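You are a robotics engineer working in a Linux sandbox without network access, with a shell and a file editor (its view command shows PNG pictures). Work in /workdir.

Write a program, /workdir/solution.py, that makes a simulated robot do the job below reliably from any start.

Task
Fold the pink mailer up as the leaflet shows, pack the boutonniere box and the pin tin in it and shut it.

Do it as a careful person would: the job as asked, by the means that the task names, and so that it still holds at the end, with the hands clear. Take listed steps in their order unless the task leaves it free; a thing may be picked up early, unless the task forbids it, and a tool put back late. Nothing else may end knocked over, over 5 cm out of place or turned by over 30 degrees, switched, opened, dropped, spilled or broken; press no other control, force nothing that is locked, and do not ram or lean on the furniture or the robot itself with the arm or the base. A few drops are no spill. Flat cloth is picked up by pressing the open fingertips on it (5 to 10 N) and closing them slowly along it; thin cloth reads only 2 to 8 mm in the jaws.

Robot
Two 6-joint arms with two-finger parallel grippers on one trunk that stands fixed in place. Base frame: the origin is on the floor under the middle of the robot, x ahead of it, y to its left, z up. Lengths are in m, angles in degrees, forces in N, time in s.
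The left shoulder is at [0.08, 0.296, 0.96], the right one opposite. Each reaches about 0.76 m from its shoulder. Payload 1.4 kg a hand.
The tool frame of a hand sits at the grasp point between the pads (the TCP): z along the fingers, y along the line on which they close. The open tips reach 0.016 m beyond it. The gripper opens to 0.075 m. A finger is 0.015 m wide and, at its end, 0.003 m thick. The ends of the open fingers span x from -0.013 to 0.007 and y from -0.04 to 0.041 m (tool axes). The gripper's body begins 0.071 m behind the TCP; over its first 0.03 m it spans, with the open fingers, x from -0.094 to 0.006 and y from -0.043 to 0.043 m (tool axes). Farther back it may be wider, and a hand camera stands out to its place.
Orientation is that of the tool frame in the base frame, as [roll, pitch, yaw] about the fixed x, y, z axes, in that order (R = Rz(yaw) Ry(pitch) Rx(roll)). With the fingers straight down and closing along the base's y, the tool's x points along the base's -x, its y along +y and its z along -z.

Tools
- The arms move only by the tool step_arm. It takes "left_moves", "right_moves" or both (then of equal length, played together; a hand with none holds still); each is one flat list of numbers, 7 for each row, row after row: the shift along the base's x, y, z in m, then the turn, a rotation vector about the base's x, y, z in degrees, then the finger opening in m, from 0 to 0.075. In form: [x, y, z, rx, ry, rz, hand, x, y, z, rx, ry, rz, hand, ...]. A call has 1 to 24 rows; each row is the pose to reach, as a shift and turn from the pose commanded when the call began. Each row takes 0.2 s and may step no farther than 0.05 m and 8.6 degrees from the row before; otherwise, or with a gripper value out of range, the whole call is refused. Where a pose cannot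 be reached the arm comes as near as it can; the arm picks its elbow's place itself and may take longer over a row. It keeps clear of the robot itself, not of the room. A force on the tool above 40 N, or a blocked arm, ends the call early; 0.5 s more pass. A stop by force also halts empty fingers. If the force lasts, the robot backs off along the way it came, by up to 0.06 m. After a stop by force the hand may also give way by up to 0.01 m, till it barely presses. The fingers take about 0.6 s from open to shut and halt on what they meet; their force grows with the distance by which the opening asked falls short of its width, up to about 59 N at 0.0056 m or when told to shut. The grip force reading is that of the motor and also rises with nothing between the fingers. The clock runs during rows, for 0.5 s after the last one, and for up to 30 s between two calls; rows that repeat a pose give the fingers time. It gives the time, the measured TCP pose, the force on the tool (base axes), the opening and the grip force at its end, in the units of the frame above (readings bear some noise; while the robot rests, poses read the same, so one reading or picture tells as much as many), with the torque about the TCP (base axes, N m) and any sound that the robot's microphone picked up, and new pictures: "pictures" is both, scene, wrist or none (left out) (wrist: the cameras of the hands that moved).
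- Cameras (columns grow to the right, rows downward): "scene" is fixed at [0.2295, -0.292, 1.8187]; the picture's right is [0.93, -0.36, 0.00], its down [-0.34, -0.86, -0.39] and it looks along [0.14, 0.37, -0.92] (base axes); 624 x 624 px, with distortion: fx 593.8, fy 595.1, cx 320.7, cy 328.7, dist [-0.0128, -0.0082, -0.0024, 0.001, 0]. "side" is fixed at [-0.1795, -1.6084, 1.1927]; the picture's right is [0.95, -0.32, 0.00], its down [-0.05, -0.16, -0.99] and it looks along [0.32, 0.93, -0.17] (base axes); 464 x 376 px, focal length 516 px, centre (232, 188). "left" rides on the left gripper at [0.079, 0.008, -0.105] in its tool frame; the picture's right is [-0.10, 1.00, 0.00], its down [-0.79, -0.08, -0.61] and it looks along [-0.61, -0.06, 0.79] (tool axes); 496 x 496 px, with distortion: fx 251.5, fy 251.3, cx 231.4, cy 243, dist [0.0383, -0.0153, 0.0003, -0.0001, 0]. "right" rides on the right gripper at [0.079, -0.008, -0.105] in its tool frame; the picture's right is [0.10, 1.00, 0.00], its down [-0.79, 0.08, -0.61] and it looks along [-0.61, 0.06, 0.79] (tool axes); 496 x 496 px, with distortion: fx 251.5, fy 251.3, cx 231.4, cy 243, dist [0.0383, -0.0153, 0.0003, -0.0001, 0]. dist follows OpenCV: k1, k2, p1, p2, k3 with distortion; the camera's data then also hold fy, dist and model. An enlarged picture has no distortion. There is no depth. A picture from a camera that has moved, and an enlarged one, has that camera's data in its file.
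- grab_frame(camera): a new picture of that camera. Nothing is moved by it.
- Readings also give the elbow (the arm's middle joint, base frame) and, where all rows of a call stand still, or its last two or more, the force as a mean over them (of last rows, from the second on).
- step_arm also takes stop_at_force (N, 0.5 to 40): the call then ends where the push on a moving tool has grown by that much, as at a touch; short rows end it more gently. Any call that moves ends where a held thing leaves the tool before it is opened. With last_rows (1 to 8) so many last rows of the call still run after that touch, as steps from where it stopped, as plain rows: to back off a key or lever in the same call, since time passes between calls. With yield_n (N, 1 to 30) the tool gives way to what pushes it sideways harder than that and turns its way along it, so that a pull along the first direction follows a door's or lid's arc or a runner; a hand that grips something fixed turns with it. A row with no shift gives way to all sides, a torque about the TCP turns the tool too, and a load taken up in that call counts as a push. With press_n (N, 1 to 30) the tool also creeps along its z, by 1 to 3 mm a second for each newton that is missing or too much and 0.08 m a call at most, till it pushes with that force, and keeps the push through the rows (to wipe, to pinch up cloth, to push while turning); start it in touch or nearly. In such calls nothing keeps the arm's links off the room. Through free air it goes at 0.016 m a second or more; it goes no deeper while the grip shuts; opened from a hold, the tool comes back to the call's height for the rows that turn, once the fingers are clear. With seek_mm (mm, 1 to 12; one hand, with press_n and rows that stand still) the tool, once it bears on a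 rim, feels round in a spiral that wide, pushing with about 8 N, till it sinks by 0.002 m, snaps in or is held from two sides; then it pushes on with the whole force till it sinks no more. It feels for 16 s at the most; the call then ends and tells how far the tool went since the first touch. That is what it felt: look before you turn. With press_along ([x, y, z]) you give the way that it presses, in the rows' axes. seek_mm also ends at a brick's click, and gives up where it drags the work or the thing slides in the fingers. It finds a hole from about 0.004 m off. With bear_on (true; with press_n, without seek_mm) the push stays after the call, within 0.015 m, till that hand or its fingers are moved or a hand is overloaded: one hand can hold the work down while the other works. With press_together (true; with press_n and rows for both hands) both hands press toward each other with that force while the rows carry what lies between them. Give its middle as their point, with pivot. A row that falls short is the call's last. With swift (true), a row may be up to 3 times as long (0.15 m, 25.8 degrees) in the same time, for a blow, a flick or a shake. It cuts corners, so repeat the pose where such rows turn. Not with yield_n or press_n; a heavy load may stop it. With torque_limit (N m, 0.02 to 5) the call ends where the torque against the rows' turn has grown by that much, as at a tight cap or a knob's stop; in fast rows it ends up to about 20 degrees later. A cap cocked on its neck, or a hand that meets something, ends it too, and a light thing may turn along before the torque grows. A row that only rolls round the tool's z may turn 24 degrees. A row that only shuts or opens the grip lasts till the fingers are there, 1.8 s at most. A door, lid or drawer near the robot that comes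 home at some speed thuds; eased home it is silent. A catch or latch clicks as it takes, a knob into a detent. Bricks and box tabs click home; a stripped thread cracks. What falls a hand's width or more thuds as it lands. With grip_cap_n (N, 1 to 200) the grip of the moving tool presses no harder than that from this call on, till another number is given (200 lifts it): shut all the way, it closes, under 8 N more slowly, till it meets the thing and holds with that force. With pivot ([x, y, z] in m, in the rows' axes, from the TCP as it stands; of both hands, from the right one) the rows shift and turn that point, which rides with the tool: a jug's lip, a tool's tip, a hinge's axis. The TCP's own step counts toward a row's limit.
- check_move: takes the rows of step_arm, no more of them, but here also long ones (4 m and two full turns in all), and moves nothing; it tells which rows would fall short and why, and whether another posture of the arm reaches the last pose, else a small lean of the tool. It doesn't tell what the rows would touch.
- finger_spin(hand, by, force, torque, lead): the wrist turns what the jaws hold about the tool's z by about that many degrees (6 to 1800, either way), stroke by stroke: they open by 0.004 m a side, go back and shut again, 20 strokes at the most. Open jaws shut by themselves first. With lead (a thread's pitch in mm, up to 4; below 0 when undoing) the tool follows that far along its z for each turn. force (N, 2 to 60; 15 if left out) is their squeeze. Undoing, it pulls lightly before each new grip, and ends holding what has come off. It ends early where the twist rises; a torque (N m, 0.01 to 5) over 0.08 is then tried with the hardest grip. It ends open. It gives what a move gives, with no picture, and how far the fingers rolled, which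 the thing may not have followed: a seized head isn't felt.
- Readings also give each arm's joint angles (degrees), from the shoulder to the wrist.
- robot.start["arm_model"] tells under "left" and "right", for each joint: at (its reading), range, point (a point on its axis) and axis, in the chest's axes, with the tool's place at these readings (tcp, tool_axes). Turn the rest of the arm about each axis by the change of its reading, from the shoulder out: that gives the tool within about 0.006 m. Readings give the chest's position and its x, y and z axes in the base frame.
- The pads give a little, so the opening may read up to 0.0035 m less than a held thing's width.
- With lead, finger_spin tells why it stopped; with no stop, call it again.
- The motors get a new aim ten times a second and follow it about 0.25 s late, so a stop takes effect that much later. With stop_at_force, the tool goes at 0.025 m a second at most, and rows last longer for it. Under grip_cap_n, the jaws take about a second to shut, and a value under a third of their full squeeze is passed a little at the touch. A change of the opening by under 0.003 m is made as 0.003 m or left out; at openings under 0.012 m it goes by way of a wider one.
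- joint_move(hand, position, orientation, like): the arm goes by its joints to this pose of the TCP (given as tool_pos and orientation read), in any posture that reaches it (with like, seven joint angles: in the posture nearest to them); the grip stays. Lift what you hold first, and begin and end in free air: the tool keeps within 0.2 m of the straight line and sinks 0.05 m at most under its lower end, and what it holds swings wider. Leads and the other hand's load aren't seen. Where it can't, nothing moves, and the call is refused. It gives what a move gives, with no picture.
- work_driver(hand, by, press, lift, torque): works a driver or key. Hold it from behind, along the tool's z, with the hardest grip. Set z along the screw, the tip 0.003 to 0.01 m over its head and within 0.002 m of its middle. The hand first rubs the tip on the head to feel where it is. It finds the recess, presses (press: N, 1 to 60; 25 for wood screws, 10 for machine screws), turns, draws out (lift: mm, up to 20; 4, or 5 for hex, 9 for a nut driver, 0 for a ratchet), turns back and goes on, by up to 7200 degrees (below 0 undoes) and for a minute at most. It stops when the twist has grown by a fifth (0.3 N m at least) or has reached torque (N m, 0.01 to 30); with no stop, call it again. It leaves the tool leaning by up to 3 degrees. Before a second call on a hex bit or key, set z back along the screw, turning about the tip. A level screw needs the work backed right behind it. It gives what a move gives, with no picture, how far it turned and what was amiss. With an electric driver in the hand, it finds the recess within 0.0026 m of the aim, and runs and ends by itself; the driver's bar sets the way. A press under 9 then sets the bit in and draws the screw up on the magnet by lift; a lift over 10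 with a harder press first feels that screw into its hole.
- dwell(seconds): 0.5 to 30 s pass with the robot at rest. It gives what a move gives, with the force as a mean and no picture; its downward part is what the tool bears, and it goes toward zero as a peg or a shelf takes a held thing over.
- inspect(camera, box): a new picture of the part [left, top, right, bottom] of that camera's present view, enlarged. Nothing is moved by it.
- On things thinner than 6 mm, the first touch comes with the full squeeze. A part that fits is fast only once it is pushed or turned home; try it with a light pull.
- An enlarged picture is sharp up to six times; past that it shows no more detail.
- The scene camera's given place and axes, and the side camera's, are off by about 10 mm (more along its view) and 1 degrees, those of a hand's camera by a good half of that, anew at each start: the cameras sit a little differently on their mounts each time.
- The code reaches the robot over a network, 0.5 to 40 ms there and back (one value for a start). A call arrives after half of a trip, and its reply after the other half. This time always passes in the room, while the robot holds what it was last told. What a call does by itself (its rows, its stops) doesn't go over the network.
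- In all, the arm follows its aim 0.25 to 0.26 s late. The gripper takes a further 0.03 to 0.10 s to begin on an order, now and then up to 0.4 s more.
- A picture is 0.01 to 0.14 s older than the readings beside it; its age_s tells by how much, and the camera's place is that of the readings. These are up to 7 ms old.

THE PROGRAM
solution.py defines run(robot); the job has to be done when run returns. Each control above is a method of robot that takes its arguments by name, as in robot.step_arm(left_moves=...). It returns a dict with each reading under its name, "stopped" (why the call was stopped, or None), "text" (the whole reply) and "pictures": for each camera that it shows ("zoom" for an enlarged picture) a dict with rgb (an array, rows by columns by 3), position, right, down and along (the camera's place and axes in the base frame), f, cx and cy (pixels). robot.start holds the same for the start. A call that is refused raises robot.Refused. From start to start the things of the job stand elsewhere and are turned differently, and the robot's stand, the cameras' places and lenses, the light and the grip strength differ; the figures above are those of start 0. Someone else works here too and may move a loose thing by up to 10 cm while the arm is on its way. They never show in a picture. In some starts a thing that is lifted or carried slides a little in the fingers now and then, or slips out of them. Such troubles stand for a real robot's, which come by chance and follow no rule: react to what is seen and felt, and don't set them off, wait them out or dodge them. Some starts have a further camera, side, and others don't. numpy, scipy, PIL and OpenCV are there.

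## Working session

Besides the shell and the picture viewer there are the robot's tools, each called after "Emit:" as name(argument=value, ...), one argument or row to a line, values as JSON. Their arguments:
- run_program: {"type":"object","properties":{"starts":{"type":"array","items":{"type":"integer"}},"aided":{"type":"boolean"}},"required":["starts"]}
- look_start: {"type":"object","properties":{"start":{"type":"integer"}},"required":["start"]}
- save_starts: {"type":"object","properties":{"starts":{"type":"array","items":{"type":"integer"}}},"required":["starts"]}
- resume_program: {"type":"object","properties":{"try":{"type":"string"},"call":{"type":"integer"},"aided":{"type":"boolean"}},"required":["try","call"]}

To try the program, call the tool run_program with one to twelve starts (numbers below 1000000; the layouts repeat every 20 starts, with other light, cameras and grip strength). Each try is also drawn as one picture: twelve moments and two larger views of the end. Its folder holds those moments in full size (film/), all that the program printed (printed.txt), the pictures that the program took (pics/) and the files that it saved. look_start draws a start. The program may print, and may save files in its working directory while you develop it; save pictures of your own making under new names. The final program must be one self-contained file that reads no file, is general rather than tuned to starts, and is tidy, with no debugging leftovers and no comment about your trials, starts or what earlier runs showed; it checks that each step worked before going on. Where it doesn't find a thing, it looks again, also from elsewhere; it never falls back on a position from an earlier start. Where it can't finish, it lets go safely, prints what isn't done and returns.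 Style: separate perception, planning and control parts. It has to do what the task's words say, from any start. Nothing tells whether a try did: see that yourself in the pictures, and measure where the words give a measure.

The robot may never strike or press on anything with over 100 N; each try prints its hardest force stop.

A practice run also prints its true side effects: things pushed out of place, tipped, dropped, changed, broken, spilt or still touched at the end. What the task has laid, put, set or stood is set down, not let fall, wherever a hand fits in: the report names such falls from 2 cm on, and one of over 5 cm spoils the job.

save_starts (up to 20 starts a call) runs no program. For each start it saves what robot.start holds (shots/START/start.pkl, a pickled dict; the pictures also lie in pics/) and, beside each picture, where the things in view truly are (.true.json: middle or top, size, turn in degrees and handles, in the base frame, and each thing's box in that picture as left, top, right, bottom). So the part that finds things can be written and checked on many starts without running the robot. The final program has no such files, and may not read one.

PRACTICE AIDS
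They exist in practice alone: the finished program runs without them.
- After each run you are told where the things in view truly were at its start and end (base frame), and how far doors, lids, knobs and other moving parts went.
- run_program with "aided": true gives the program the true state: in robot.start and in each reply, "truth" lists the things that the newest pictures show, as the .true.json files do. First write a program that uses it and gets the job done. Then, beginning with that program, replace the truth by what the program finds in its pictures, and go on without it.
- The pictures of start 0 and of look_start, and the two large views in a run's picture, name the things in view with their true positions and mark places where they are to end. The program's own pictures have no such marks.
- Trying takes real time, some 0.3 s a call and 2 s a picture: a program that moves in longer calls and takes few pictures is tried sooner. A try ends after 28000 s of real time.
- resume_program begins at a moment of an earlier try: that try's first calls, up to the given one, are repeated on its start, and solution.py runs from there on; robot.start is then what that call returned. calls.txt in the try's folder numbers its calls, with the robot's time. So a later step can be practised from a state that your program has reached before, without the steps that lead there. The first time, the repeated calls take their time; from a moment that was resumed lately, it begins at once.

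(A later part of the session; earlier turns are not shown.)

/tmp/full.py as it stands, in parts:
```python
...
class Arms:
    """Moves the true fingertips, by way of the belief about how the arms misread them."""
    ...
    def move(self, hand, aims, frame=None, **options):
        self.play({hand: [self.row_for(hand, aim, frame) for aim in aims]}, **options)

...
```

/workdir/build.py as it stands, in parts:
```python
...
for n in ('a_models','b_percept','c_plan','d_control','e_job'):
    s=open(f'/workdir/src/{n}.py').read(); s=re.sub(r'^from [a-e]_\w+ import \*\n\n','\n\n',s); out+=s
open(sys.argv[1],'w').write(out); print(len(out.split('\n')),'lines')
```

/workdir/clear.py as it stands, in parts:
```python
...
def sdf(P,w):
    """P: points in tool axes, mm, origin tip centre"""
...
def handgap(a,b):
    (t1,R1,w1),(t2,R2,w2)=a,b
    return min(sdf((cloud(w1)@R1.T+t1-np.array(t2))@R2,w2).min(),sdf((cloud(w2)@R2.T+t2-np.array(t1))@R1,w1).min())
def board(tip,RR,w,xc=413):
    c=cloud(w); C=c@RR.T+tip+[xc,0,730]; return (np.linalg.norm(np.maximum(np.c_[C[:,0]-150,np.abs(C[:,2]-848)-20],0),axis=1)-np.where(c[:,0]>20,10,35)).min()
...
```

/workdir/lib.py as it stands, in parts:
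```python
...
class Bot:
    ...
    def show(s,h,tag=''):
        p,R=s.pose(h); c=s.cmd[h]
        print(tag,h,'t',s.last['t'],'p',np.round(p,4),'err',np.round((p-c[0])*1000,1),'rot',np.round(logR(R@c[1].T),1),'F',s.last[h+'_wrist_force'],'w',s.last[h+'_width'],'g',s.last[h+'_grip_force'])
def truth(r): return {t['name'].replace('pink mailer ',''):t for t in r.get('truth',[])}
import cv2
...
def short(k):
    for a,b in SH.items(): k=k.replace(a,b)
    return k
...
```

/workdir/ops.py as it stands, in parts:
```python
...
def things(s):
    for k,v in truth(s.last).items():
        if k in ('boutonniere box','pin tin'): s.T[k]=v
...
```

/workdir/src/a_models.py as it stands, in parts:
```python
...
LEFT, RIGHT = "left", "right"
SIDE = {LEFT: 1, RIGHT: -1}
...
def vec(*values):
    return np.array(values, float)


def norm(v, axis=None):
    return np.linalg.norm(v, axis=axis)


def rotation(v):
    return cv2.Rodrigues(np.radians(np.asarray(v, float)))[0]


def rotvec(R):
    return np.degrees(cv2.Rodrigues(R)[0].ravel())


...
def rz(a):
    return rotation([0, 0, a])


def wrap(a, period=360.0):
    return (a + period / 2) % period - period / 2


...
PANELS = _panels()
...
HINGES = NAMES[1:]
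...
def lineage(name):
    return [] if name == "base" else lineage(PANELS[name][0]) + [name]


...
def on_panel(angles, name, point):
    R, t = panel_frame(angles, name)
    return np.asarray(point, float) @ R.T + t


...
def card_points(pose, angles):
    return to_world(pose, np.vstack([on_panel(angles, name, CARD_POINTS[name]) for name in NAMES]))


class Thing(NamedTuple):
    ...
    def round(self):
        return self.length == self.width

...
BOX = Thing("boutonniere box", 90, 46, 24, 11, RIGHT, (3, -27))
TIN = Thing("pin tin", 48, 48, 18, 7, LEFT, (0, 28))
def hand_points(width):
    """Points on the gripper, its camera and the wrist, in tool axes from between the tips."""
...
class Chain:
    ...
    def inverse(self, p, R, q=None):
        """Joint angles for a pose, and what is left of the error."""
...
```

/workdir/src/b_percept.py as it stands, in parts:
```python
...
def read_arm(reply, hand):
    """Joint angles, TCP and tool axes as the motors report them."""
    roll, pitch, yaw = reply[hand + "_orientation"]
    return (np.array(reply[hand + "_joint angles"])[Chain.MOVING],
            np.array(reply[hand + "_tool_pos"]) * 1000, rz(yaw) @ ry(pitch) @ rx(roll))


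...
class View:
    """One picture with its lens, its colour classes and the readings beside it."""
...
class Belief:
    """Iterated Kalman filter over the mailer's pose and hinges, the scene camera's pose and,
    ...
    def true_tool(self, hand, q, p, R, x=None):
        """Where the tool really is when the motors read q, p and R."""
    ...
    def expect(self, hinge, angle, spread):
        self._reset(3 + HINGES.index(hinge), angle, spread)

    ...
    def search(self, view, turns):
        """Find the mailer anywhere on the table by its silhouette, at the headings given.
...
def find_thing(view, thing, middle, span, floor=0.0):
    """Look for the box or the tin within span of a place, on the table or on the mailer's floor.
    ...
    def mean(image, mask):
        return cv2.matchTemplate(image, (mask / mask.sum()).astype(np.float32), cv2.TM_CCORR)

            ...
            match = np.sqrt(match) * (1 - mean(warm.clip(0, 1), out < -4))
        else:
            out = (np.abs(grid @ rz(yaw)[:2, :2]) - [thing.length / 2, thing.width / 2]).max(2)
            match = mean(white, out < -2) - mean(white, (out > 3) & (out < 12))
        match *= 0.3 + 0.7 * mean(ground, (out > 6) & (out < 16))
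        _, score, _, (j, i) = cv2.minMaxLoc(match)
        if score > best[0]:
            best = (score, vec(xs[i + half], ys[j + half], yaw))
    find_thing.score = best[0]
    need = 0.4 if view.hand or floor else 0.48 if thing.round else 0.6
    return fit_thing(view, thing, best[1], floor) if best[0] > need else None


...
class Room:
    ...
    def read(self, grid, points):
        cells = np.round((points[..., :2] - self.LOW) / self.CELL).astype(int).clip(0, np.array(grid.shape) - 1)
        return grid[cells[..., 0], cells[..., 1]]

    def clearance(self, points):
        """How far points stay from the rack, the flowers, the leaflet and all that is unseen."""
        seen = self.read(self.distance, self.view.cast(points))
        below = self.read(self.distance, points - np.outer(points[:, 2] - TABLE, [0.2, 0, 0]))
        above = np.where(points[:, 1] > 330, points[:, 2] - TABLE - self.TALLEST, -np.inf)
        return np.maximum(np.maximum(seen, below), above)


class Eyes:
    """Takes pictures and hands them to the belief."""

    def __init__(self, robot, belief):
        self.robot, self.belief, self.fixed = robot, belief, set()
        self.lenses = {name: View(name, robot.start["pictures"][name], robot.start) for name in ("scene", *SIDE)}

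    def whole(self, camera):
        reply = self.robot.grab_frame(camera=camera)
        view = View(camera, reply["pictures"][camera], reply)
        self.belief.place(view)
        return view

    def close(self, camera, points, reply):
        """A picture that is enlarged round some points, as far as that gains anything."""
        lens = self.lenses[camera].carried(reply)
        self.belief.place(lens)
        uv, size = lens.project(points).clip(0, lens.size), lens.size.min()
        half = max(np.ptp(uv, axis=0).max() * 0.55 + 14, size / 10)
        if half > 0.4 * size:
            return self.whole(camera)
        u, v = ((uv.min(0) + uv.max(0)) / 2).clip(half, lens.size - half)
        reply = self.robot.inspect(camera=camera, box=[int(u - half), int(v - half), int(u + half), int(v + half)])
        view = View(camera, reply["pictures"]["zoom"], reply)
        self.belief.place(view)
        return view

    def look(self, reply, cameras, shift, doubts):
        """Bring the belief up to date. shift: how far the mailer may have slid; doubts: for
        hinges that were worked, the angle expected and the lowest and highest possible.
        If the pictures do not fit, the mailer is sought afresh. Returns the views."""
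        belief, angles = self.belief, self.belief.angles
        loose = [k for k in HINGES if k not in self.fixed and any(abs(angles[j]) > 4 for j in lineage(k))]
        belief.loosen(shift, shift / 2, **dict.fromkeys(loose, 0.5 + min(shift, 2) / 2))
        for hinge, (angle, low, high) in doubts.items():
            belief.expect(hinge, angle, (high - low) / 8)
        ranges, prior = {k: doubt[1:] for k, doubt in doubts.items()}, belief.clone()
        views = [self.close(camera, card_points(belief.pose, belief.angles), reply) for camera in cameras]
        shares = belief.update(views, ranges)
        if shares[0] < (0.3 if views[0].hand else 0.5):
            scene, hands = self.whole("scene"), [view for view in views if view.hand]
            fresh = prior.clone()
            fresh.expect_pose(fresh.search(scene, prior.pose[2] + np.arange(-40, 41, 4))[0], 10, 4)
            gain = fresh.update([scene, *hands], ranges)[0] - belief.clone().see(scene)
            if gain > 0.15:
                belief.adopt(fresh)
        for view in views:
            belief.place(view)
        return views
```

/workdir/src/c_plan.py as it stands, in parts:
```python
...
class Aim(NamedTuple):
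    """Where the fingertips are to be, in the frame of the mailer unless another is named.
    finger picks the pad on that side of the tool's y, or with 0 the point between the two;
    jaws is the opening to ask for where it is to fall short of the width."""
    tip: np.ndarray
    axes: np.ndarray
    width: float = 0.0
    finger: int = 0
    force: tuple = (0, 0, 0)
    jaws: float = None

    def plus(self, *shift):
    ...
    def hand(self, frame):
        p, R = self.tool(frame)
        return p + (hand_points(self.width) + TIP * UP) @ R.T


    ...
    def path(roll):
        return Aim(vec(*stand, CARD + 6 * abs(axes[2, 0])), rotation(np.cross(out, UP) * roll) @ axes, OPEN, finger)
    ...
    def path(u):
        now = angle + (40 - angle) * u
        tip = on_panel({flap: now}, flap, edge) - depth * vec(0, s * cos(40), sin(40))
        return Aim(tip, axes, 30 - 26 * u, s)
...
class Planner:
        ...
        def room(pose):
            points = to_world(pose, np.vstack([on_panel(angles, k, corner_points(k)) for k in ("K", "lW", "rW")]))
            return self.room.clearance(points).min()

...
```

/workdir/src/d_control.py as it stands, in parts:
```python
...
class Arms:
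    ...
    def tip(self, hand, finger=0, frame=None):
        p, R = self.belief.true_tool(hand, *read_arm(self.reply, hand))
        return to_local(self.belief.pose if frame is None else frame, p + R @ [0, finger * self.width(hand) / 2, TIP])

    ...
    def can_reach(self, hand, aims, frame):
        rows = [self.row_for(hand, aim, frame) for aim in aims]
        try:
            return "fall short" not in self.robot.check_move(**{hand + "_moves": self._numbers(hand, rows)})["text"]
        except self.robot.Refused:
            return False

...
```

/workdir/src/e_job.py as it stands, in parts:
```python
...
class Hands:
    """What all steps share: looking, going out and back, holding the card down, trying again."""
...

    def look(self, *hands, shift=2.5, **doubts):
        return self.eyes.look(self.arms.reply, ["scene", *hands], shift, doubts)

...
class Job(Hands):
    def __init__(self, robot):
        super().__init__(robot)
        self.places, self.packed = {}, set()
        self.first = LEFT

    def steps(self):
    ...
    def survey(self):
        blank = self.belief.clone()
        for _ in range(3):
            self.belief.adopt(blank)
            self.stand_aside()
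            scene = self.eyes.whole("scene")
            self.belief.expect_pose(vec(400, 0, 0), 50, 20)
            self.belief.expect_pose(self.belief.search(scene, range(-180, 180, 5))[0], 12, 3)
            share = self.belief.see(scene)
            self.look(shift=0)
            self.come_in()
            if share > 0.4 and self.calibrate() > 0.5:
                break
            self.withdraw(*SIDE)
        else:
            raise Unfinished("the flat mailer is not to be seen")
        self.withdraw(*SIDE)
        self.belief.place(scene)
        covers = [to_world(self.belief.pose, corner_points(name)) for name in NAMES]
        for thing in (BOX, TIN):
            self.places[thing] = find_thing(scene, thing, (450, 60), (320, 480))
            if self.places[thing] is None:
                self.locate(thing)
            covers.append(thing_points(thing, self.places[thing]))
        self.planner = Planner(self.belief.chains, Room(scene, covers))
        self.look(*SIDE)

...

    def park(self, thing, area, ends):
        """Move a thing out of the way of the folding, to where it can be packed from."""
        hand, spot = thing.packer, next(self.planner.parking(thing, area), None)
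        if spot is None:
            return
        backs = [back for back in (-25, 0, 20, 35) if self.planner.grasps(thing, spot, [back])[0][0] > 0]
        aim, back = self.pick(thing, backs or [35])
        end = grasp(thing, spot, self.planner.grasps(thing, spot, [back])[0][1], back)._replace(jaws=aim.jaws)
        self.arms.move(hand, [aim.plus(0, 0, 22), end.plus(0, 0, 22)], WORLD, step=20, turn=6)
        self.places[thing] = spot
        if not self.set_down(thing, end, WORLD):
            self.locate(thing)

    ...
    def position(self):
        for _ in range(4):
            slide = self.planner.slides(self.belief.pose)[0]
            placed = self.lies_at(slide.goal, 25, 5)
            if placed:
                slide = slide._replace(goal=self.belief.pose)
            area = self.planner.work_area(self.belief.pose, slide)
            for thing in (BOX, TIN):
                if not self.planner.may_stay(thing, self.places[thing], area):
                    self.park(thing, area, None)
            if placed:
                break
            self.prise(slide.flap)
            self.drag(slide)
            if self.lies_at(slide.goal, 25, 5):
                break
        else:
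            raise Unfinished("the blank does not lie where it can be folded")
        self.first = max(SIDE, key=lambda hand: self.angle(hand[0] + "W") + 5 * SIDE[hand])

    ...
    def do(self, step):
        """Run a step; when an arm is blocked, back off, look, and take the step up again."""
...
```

```bash
cd /workdir; df -h . | tail -1; du -sh runs; cat > dev.py <<'EOF'
"""dev harness: logs belief against truth, keeps checkpoints and looks"""
import sys,os,re,pickle,time,glob,traceback,inspect as insp,zlib
sys.path.insert(0,'/workdir/src'); sys.path.insert(0,'/workdir')
import numpy as np, cv2
import e_job as E
from e_job import *
from lib import short
np.set_printoptions(suppress=True,linewidth=200,precision=1)
LOG=None
def log(*a):
    LOG.write(f"[{PX.n} t{PX.t:.0f}] "+' '.join(str(x) for x in a)+'\n'); LOG.flush()
def where(skip=2):
    return '>'.join([f.function for f in insp.stack()[skip:] if f.filename.endswith('e_job.py') and f.function not in('do','<lambda>','achieve','bend','look','glance')][::-1][-3:])
class Proxy:
    def __init__(s,robot,n=0): s.r=robot; s.start=robot.start; s.Refused=robot.Refused; s.n=n; s.t=robot.start.get('t',0); s.T={}; s.A={}; s.shots=[]; s.things={}; s.pose=None
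    def __getattr__(s,k):
        if k.startswith('__'): raise AttributeError(k)
        f=getattr(s.r,k)
        def g(**a):
            s.n+=1
            try: r=f(**a)
            except s.Refused as e:
                log('REFUSED',k,str(e)[:200],where()); raise
            s.t=r.get('t',s.t)
            if k=='check_move':
                if 'fall short' in r['text']: log('check',r['text'][:150].replace('\n',' / '))
                return r
            odd=[l for l in r['text'].split('\n') if re.search('stopped in|can: row|heard',l)]
            if odd or r.get('stopped'): log('NOTE',str(r.get('stopped'))[:100],'|',' / '.join(odd)[-140:],where())
            if r.get('pictures') and 'truth' in r: s.track(r['truth'])
            if r.get('pictures'): s.shots.append((k,a.get('camera'),r))
            return r
        return g
    def track(s,truth):
        T={short(t['name'].replace('pink mailer ','')).replace('lid','L').replace('pink mailer','base'):t for t in truth}
        for k,v in T.items():
            if 'now' in v and k in PANELS: s.A[k]=v['now']
            if k in(BOX.name,TIN.name): s.things[k]=vec(v['centre'][0]*1000,v['centre'][1]*1000,v['yaw'],v['centre'][2]*1000-730)
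        s.T=T
        def cen(k):
            P=np.array(PANELS[k][3]); c=(P.min(0)+P.max(0))/2
            return {'lW':(176.5,101),'rW':(176.5,-101),'lI':(0,192),'rI':(0,-192)}.get(k,(np.sign(c[0])*87.7,np.sign(c[1])*110) if k[-1]=='E' else c)
        ks=[k for k in T if k in PANELS and all(c in T for c in lineage(k))]
        if len(ks)<3:
            if 'base' in T: s.pose=vec(*np.array(T['base']['centre'][:2])*1000,wrap(T['base']['yaw']+90))
            return
        A=np.array([on_panel(s.A,k,[*cen(k),1.5])[:2] for k in ks]); B=np.array([T[k]['centre'][:2] for k in ks])*1000
        a=A-A.mean(0); b=B-B.mean(0); th=np.degrees(np.arctan2((a[:,0]*b[:,1]-a[:,1]*b[:,0]).sum(),(a*b).sum()))
        s.pose=vec(*(B.mean(0)-rz(th)[:2,:2]@A.mean(0)),th)
def pack(r):
    r={k:v for k,v in r.items() if k not in('text',)}
    r['pictures']={k:{**p,'rgb':cv2.imencode('.png',p['rgb'])[1]} for k,p in r['pictures'].items()}; return r
def unpack(r):
    return {**r,'pictures':{k:{**p,'rgb':cv2.imdecode(p['rgb'],1)} for k,p in r['pictures'].items()}}
def report(b):
    A=b.angles; s=' '.join(f"{k}={A[k]:.0f}"+(f"({PX.A[k]:.0f}{'' if k in PX.T else '?'}{'!' if abs(PX.A[k]-A[k])>6 else ''})" if k in PX.A and abs(PX.A[k]-A[k])>1.5 else '') for k in HINGES if abs(A[k])>2.5 or abs(PX.A.get(k,0))>2.5)
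    return f"{b.pose} d{b.pose-PX.pose if PX.pose is not None else ''} {s}"
def patch():
    look0=Eyes.look; upd0=Belief.update; shares=[]
    def update(s,v,d):
        r=upd0(s,v,d); shares.append(np.round(np.array(r)*100).astype(int).tolist()); return r
    Belief.update=update
    def look(s,reply,cameras,shift,doubts):
        b=s.belief; pre=(b.x.copy(),b.P.copy(),dict(b.seen_at),set(s.fixed)); PX.shots=[]; shares.clear(); t=time.process_time()
        v=look0(s,reply,cameras,shift,doubts); t=time.process_time()-t
        log('look',where(),''.join(c[0] for c in cameras),*shares,report(b),f'cpu{t:.1f}')
        pickle.dump(dict(pre=pre,post=(b.x.copy(),b.P.copy()),reply={k:x for k,x in reply.items() if k!='pictures'},cameras=cameras,shift=shift,doubts=doubts,shots=[(k,c,pack(r)) for k,c,r in PX.shots],A=dict(PX.A),seen=set(PX.T),pose=PX.pose,where=where()),open(f'looks/{PX.n:04d}.pkl','wb'))
        return v
    Eyes.look=look
    touch0=Arms.touch
    def touch(s,hand,aim):
        r=touch0(s,hand,aim); log('touch',where(),hand[0],aim.tip,'tip',s.tip(hand,aim.finger),'F',s.reply[hand+'_wrist_force']); return r
    Arms.touch=touch
    jaws0=Arms.jaws
    def jaws(s,hand,width,cap=200):
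        r=jaws0(s,hand,width,cap); log('jaws',where(),hand[0],width,cap,f'-> {r:.1f}'); return r
    Arms.jaws=jaws
    fol0=Arms.follow
    def follow(s,hand,path,stations,**k):
        stations=list(stations); r=fol0(s,hand,path,stations,**k); a=path(stations[-1]); log('follow',where(),hand[0],'aim',a.tip,'tip',s.tip(hand,a.finger),'lead',r,'F',s.reply[hand+'_wrist_force']); return r
    Arms.follow=follow
    ft0=E.find_thing
    def find(view,thing,middle,span,floor=0.0):
        r=ft0(view,thing,middle,span,floor); log('find',where(),thing.name[:3],view.hand,r,'true',PX.things.get(thing.name)); return r
    E.find_thing=find
    bo0=Hands.back_off
    def back_off(s,*h):
        log('BACK OFF',h,where(),str(sys.exc_info()[1])[:100]); return bo0(s,*h)
    Hands.back_off=back_off
def save(job,name):
    keep=job.arms.robot; job.arms.robot=job.eyes.robot=None; reply=job.arms.reply; job.arms.reply={k:v for k,v in reply.items() if k!='pictures'}
    open(name,'wb').write(zlib.compress(pickle.dumps((job,PX.n,PX.A,PX.things)),1)); job.arms.robot=job.eyes.robot=keep; job.arms.reply=reply
def load(name): return pickle.loads(zlib.decompress(open(name,'rb').read()))
def run(robot,upto=99,resume=None,extra=None):
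    """resume: (try folder, step index)"""
    global LOG,PX
    LOG=open('log.txt','w'); os.makedirs('looks',exist_ok=True); PX=Proxy(robot); patch(); first=0
    if resume:
        job,PX.n,PX.A,PX.things=load(f'/workdir/runs/{resume[0]}/ck{resume[1]}.z'); first=resume[1]; job.arms.robot=job.eyes.robot=PX
        if hasattr(job,'upgrade'): job.upgrade()
    else: job=Job(PX)
    if extra: return extra(job)
    for i,(name,step) in list(enumerate(job.steps()))[first:]:
        save(job,f'ck{i}.z'); log('=====',i,name)
        if i>upto: break
        try: job.do(step)
        except (Unfinished,robot.Refused) as why:
            log('UNFINISHED',why); print('UNFINISHED',name,why); return
        except Exception:
            log('CRASH',traceback.format_exc()); print('CRASH',name,traceback.format_exc()[-400:]); return
    log('END'); print('ok',report(job.belief))
EOF
cat > solution.py <<'EOF'
import sys; sys.path.insert(0,'/workdir')
import dev
def run(robot): dev.run(robot,upto=0)
EOF
python3 - <<'EOF'
import re
p='/workdir/src/b_percept.py'; s=open(p).read(); s=s.replace("    find_thing.score = best[0]\n",""); open(p,'w').write(s)
p='/workdir/src/e_job.py'; s=open(p).read(); s=s.replace("def park(self, thing, area, ends)","def park(self, thing, area)").replace("self.park(thing, area, None)","self.park(thing, area)").replace("self.places, self.packed = {}, set()\n        self.first = LEFT","self.places, self.first = {}, LEFT"); open(p,'w').write(s)
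EOF
python3 -c "import dev"
```

```text
/dev/vda        252G  2.2G   79G   3% /
725M	runs
```

Emit:
run_program(
  starts=[1,3],
  aided=true,
)

```text
start 1: the program ran to its end; ended at 22 s after 13 calls; force stops 0; side effects: none; picture: runs/059_start1/film.png
truly, at the start (base frame, m): pink mailer middle [0.412, 0.027, 0.731], turned -53.0 degrees; boutonniere box middle [0.647, -0.196, 0.742], turned -101.0 degrees; pink mailer inside top [0.416, 0.03, 0.733], turned -53.0 degrees; pin tin middle [0.509, 0.418, 0.739], turned -42.0 degrees; pink mailer left inner wall middle [0.296, 0.18, 0.731], turned to 0.0 degrees (shut 90.0, open 0.0); pink mailer left wall top middle [0.317, 0.152, 0.731], turned to 0.0 degrees (shut 90.0, open 0.0); pink mailer left outer wall middle [0.339, 0.123, 0.731], turned to -0.0 degrees (shut 90.0, open 0.0); pink mailer left back ear middle [0.415, 0.168, 0.731], turned to 0.0 degrees (shut 90.0, open 0.0); pink mailer left lid wing middle [0.491, 0.215, 0.731], turned to 0.0 degrees (shut 90.0, open 0.0); pink mailer left front ear middle [0.276, 0.061, 0.731], turned to -0.0 degrees (shut 90.0, open 0.0); short cream rose middle [0.296, 0.483, 0.808], turned -90.0 degrees; short cream rose middle [0.386, 0.483, 0.808], turned -90.0 degrees; pink mailer back wall middle [0.483, 0.082, 0.731], turned to -0.0 degrees (shut 90.0, open 0.0); pink mailer lid middle [0.552, 0.135, 0.731], turned to -0.0 degrees (shut 90.0, open 0.0); pink mailer front wall middle [0.342, -0.027, 0.731], turned to 0.0 degrees (shut 90.0, open 0.0); pink mailer tuck flap middle [0.619, 0.186, 0.731], turned to -0.0 degrees (shut 90.0, open 0.0)
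truly, at the end (base frame, m): pink mailer middle [0.412, 0.027, 0.731], turned -53.0 degrees; boutonniere box middle [0.647, -0.196, 0.742], turned -101.0 degrees; pink mailer inside top [0.416, 0.03, 0.733], turned -53.0 degrees; pin tin middle [0.509, 0.418, 0.739], turned -42.0 degrees; pink mailer left back ear middle [0.415, 0.168, 0.731], turned to 0.0 degrees (shut 90.0, open 0.0); pink mailer left inner wall middle [0.296, 0.18, 0.731], turned to 0.0 degrees (shut 90.0, open 0.0); pink mailer left wall top middle [0.317, 0.152, 0.731], turned to 0.0 degrees (shut 90.0, open 0.0); pink mailer left lid wing middle [0.491, 0.215, 0.731], turned to 0.0 degrees (shut 90.0, open 0.0); pink mailer left outer wall middle [0.339, 0.123, 0.731], turned to -0.0 degrees (shut 90.0, open 0.0); pink mailer right front ear middle [0.41, -0.113, 0.731], turned to -0.0 degrees (shut 90.0, open 0.0); short cream rose middle [0.386, 0.483, 0.808], turned -90.0 degrees; pink mailer back wall middle [0.483, 0.082, 0.731], turned to -0.0 degrees (shut 90.0, open 0.0); pink mailer right inner wall middle [0.529, -0.125, 0.731], turned to 0.0 degrees (shut 90.0, open 0.0); pink mailer right wall top middle [0.508, -0.097, 0.731], turned to 0.0 degrees (shut 90.0, open 0.0); pink mailer lid middle [0.552, 0.135, 0.731], turned to -0.0 degrees (shut 90.0, open 0.0); short cream rose middle [0.296, 0.483, 0.808], turned -90.0 degrees
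truly, parts that move: pink mailer left inner wall turns from 90 (shut) to 0 (open) degrees: 0 at the start, 0 to 0 on the way, 0 at the end; pink mailer left wall top turns from 90 (shut) to 0 (open) degrees: 0 at the start, 0 to 0 on the way, 0 at the end; pink mailer left outer wall turns from 90 (shut) to 0 (open) degrees: -0 at the start, -0 to -0 on the way, -0 at the end; pink mailer left back ear turns from 90 (shut) to 0 (open) degrees: 0 at the start, 0 to 0 on the way, 0 at the end; pink mailer left lid wing turns from 90 (shut) to 0 (open) degrees: 0 at the start, 0 to 0 on the way, 0 at the end; pink mailer left front ear turns from 90 (shut) to 0 (open) degrees: -0 at the start, -0 to -0 on the way, -0 at the end; pink mailer back wall turns from 90 (shut) to 0 (open) degrees: -0 at the start, -0 to -0 on the way, -0 at the end; pink mailer lid turns from 90 (shut) to 0 (open) degrees: -0 at the start, -0 to -0 on the way, -0 at the end
CRASH find the mailer ew = View(camera, reply["pictures"][camera], reply)
  File "/workdir/src/b_percept.py", line 27, in __init__
    self.arm = read_arm(reply, camera) if self.hand else None
               ~~~~~~~~^^^^^^^^^^^^^^^
  File "/workdir/src/b_percept.py", line 10, in read_arm
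    roll, pitch, yaw = reply[hand + "_orientation"]
                       ~~~~~^^^^^^^^^^^^^^^^^^^^^^^
KeyError: 'left_orientation'

start 3: the program ran to its end; ended at 23 s after 13 calls; force stops 0; side effects: none; picture: runs/059_start3/film.png
truly, at the start (base frame, m): pink mailer middle [0.357, -0.023, 0.731], turned -95.0 degrees; boutonniere box middle [0.467, -0.245, 0.742], turned 132.0 degrees; pink mailer inside top [0.361, -0.023, 0.733], turned -95.0 degrees; pin tin middle [0.489, 0.353, 0.739], turned 49.0 degrees; pink mailer left wall top middle [0.371, 0.134, 0.731], turned to 0.0 degrees (shut 90.0, open 0.0); pink mailer left inner wall middle [0.374, 0.169, 0.731], turned to 0.0 degrees (shut 90.0, open 0.0); pink mailer left outer wall middle [0.368, 0.098, 0.731], turned to -0.0 degrees (shut 90.0, open 0.0); pink mailer left front ear middle [0.279, 0.095, 0.731], turned to -0.0 degrees (shut 90.0, open 0.0); pink mailer left back ear middle [0.454, 0.079, 0.731], turned to 0.0 degrees (shut 90.0, open 0.0); short cream rose middle [0.336, 0.383, 0.808], turned -90.0 degrees; short cream rose middle [0.246, 0.383, 0.808], turned -90.0 degrees; pink mailer front wall middle [0.269, -0.015, 0.731], turned to 0.0 degrees (shut 90.0, open 0.0); pink mailer left lid wing middle [0.542, 0.062, 0.731], turned to 0.0 degrees (shut 90.0, open 0.0); pink mailer back wall middle [0.446, -0.031, 0.731], turned to -0.0 degrees (shut 90.0, open 0.0); short red rose middle [0.336, 0.459, 0.808], turned -90.0 degrees; pink mailer lid middle [0.533, -0.038, 0.731], turned to -0.0 degrees (shut 90.0, open 0.0)
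truly, at the end (base frame, m): pink mailer middle [0.357, -0.023, 0.731], turned -95.0 degrees; boutonniere box middle [0.467, -0.245, 0.742], turned 132.0 degrees; pink mailer inside top [0.361, -0.023, 0.733], turned -95.0 degrees; pin tin middle [0.489, 0.353, 0.739], turned 49.0 degrees; short cream rose middle [0.336, 0.383, 0.808], turned -90.0 degrees; pink mailer right inner wall middle [0.34, -0.214, 0.731], turned to 0.0 degrees (shut 90.0, open 0.0); pink mailer right wall top middle [0.343, -0.179, 0.731], turned to 0.0 degrees (shut 90.0, open 0.0); pink mailer left inner wall middle [0.374, 0.169, 0.731], turned to 0.0 degrees (shut 90.0, open 0.0); pink mailer right outer wall middle [0.346, -0.143, 0.731], turned to -0.0 degrees (shut 90.0, open 0.0); pink mailer left wall top middle [0.371, 0.134, 0.731], turned to 0.0 degrees (shut 90.0, open 0.0); short cream rose middle [0.246, 0.383, 0.808], turned -90.0 degrees; pink mailer right back ear middle [0.434, -0.14, 0.731], turned to 0.0 degrees (shut 90.0, open 0.0); pink mailer left outer wall middle [0.368, 0.098, 0.731], turned to -0.0 degrees (shut 90.0, open 0.0); short red rose middle [0.336, 0.459, 0.808], turned -90.0 degrees; pink mailer right front ear middle [0.26, -0.124, 0.731], turned to -0.0 degrees (shut 90.0, open 0.0); pink mailer left back ear middle [0.454, 0.079, 0.731], turned to 0.0 degrees (shut 90.0, open 0.0)
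truly, parts that move: pink mailer left wall top turns from 90 (shut) to 0 (open) degrees: 0 at the start, 0 to 0 on the way, 0 at the end; pink mailer left inner wall turns from 90 (shut) to 0 (open) degrees: 0 at the start, 0 to 0 on the way, 0 at the end; pink mailer left outer wall turns from 90 (shut) to 0 (open) degrees: -0 at the start, -0 to -0 on the way, -0 at the end; pink mailer left front ear turns from 90 (shut) to 0 (open) degrees: -0 at the start, -0 to -0 on the way, -0 at the end; pink mailer left back ear turns from 90 (shut) to 0 (open) degrees: 0 at the start, 0 to 0 on the way, 0 at the end; pink mailer front wall turns from 90 (shut) to 0 (open) degrees: 0 at the start, 0 to 0 on the way, 0 at the end; pink mailer left lid wing turns from 90 (shut) to 0 (open) degrees: 0 at the start, 0 to 0 on the way, 0 at the end; pink mailer back wall turns from 90 (shut) to 0 (open) degrees: -0 at the start, -0 to -0 on the way, -0 at the end
CRASH find the mailer ew = View(camera, reply["pictures"]["zoom"], reply)
  File "/workdir/src/b_percept.py", line 27, in __init__
    self.arm = read_arm(reply, camera) if self.hand else None
               ~~~~~~~~^^^^^^^^^^^^^^^
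  File "/workdir/src/b_percept.py", line 10, in read_arm
    roll, pitch, yaw = reply[hand + "_orientation"]
                       ~~~~~^^^^^^^^^^^^^^^^^^^^^^^
KeyError: 'left_orientation'
```

```bash
cd /workdir; python3 - <<'EOF'
import re
p='/workdir/src/b_percept.py'; s=open(p).read()
s=s.replace('''    def whole(self, camera):
        reply = self.robot.grab_frame(camera=camera)
        view = View(camera, reply["pictures"][camera], reply)
''','''    def whole(self, camera, reply):
        """A new picture; reply holds the latest readings."""
        view = View(camera, self.robot.grab_frame(camera=camera)["pictures"][camera], reply)
''')
s=s.replace("return self.whole(camera)","return self.whole(camera, reply)").replace('self.whole("scene")','self.whole("scene", reply)')
s=s.replace('''        reply = self.robot.inspect(camera=camera, box=[int(u - half), int(v - half), int(u + half), int(v + half)])
        view = View(camera, reply["pictures"]["zoom"], reply)
''','''        box = [int(u - half), int(v - half), int(u + half), int(v + half)]
        view = View(camera, self.robot.inspect(camera=camera, box=box)["pictures"]["zoom"], reply)
''')
open(p,'w').write(s)
p='/workdir/src/e_job.py'; s=open(p).read()
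s=s.replace('self.eyes.whole(','self.picture(')
s=s.replace('''    def look(self, *hands''','''    def picture(self, camera):
        return self.eyes.whole(camera, self.arms.reply)

    def look(self, *hands''')
open(p,'w').write(s)
EOF
cat > mock.py <<'EOF'
"""offline dry run: readings follow commands, perception believes what is expected"""
import sys; sys.path.insert(0,'/workdir')
import dev; from dev import *
import clear
from scipy.spatial.transform import Rotation as Rot
class Refused(Exception): pass
class Mock:
    Refused=Refused
    def __init__(s,job):
        s.job=job; s.t=0; s.n=0; s.cmd={h:list(job.arms.sent[h]) for h in SIDE}; s.q={h:read_arm(job.arms.reply,h)[0] for h in SIDE}; s.w={h:75. for h in SIDE}; s.worst={}
    def reply(s):
        r={'text':'','stopped':None,'t':s.t}
        for h in SIDE:
            p,R,w=s.cmd[h]; q=np.insert(s.q[h],2,0)
            r|={h+'_tool_pos':p/1000,h+'_orientation':Rot.from_matrix(R).as_euler('xyz',degrees=True),h+'_joint angles':q,h+'_width':s.w[h]/1000,h+'_wrist_force':[0,0,0]}
        return r
    def note(s,k,v,lim):
        if v<lim: w=where(); d=s.worst.setdefault(w,{}); d[k]=min(d.get(k,99),round(v))
    def step_arm(s,**a):
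        s.n+=1; rows={h:np.array(a[h+'_moves']).reshape(-1,7) for h in SIDE if h+'_moves' in a}; c0={h:list(s.cmd[h]) for h in SIDE}; n=len(next(iter(rows.values()))); assert 1<=n<=24 and all(len(r)==n for r in rows.values())
        b=s.job.belief; w=where(); s.t+=.5+.2*n
        for i in range(n):
            for h,r in rows.items():
                p=c0[h][0]+r[i,:3]*1000; R=rotation(r[i,3:6])@c0[h][1]
                assert norm(p-s.cmd[h][0])<50 and norm(rotvec(R@s.cmd[h][1].T))<8.6,('long row',w)
                ch=b.chains[h]; s.q[h],e=ch.inverse(p,R,s.q[h]); s.cmd[h]=[p,R,r[i,6]*1000]
                if e>2: s.note(h[0]+'IK',-e,0)
                s.note(h[0]+'jt',np.minimum(s.q[h]-ch.limits[:,0],ch.limits[:,1]-s.q[h]).min(),3)
                floor=3 if re.search('drag|front_gripped|crease_tuck|latch',w) else 47 if re.search('pick|park|pack|set_down',w) else 68 if 'prise' in w else 0
                s.w[h]=max(s.cmd[h][2],floor if s.cmd[h][2]<floor else 0)
            T={h:b.true_tool(h,s.q[h],*s.cmd[h][:2]) for h in SIDE}; H={h:(T[h][0]+T[h][1][:,2]*16,T[h][1],s.w[h]) for h in SIDE}
            if norm(H[LEFT][0]-H[RIGHT][0])<300: s.note('hands',clear.handgap(H[LEFT],H[RIGHT]),38)
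            for h in rows:
                pts=H[h][0]+hand_points(s.w[h])@H[h][1].T
                s.note(h[0]+'board',clear.board(H[h][0]-[0,0,730],H[h][1],s.w[h],0),5); s.note(h[0]+'room',s.job.planner.room.clearance(pts).min(),8)
                if n>1 and re.search('withdraw|approach|pick|pack|park',w.split('>')[-1]):
                    s.note(h[0]+'card',clear.sdf((card_points(b.pose,b.angles)-H[h][0])@H[h][1],s.w[h]).min(),8)
        r=s.reply()
        if 'latch' in w: r['heard']='click'
        return r
    def dwell(s,seconds): s.t+=seconds; return s.reply()
    def check_move(s,**a): return {'text':'ok'}
def look(s,reply,cameras,shift,doubts):
    M.looks+=len(cameras)
    for k,(a,_,_) in doubts.items(): s.belief.expect(k,a,1)
    return [None]
Eyes.look=look; Eyes.whole=lambda s,c,r:None; Belief.see=lambda s,v:1
E.find_thing=lambda v,t,*a:M.job.places[t]
def touch(s,h,aim): s.move(h,[aim]); return aim
Arms.touch=touch
for d in sys.argv[2:]:
    job=load(d+'/ck1.z')[0]; M=Mock(job); M.looks=0; job.arms.robot=job.eyes.robot=M; print('#',d,job.belief.pose,job.planner.home,*job.places.values())
    for i,(name,step) in list(enumerate(job.steps()))[1:int(sys.argv[1])+1]:
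        t=time.time(); M.worst={}
        try: job.do(step)
        except Unfinished as e: print('UNFINISHED',e); break
        if i==1: print(' ',job.first,job.belief.pose,*job.places.values(),f'cpu{time.time()-t:.0f}')
        for k,v in M.worst.items(): print('  ',i,k,' '.join(f'{a}:{b}' for a,b in v.items()))
    print('  t',round(M.t),'calls',M.n,'pics',M.looks)
EOF
```

```text
(no output)
```

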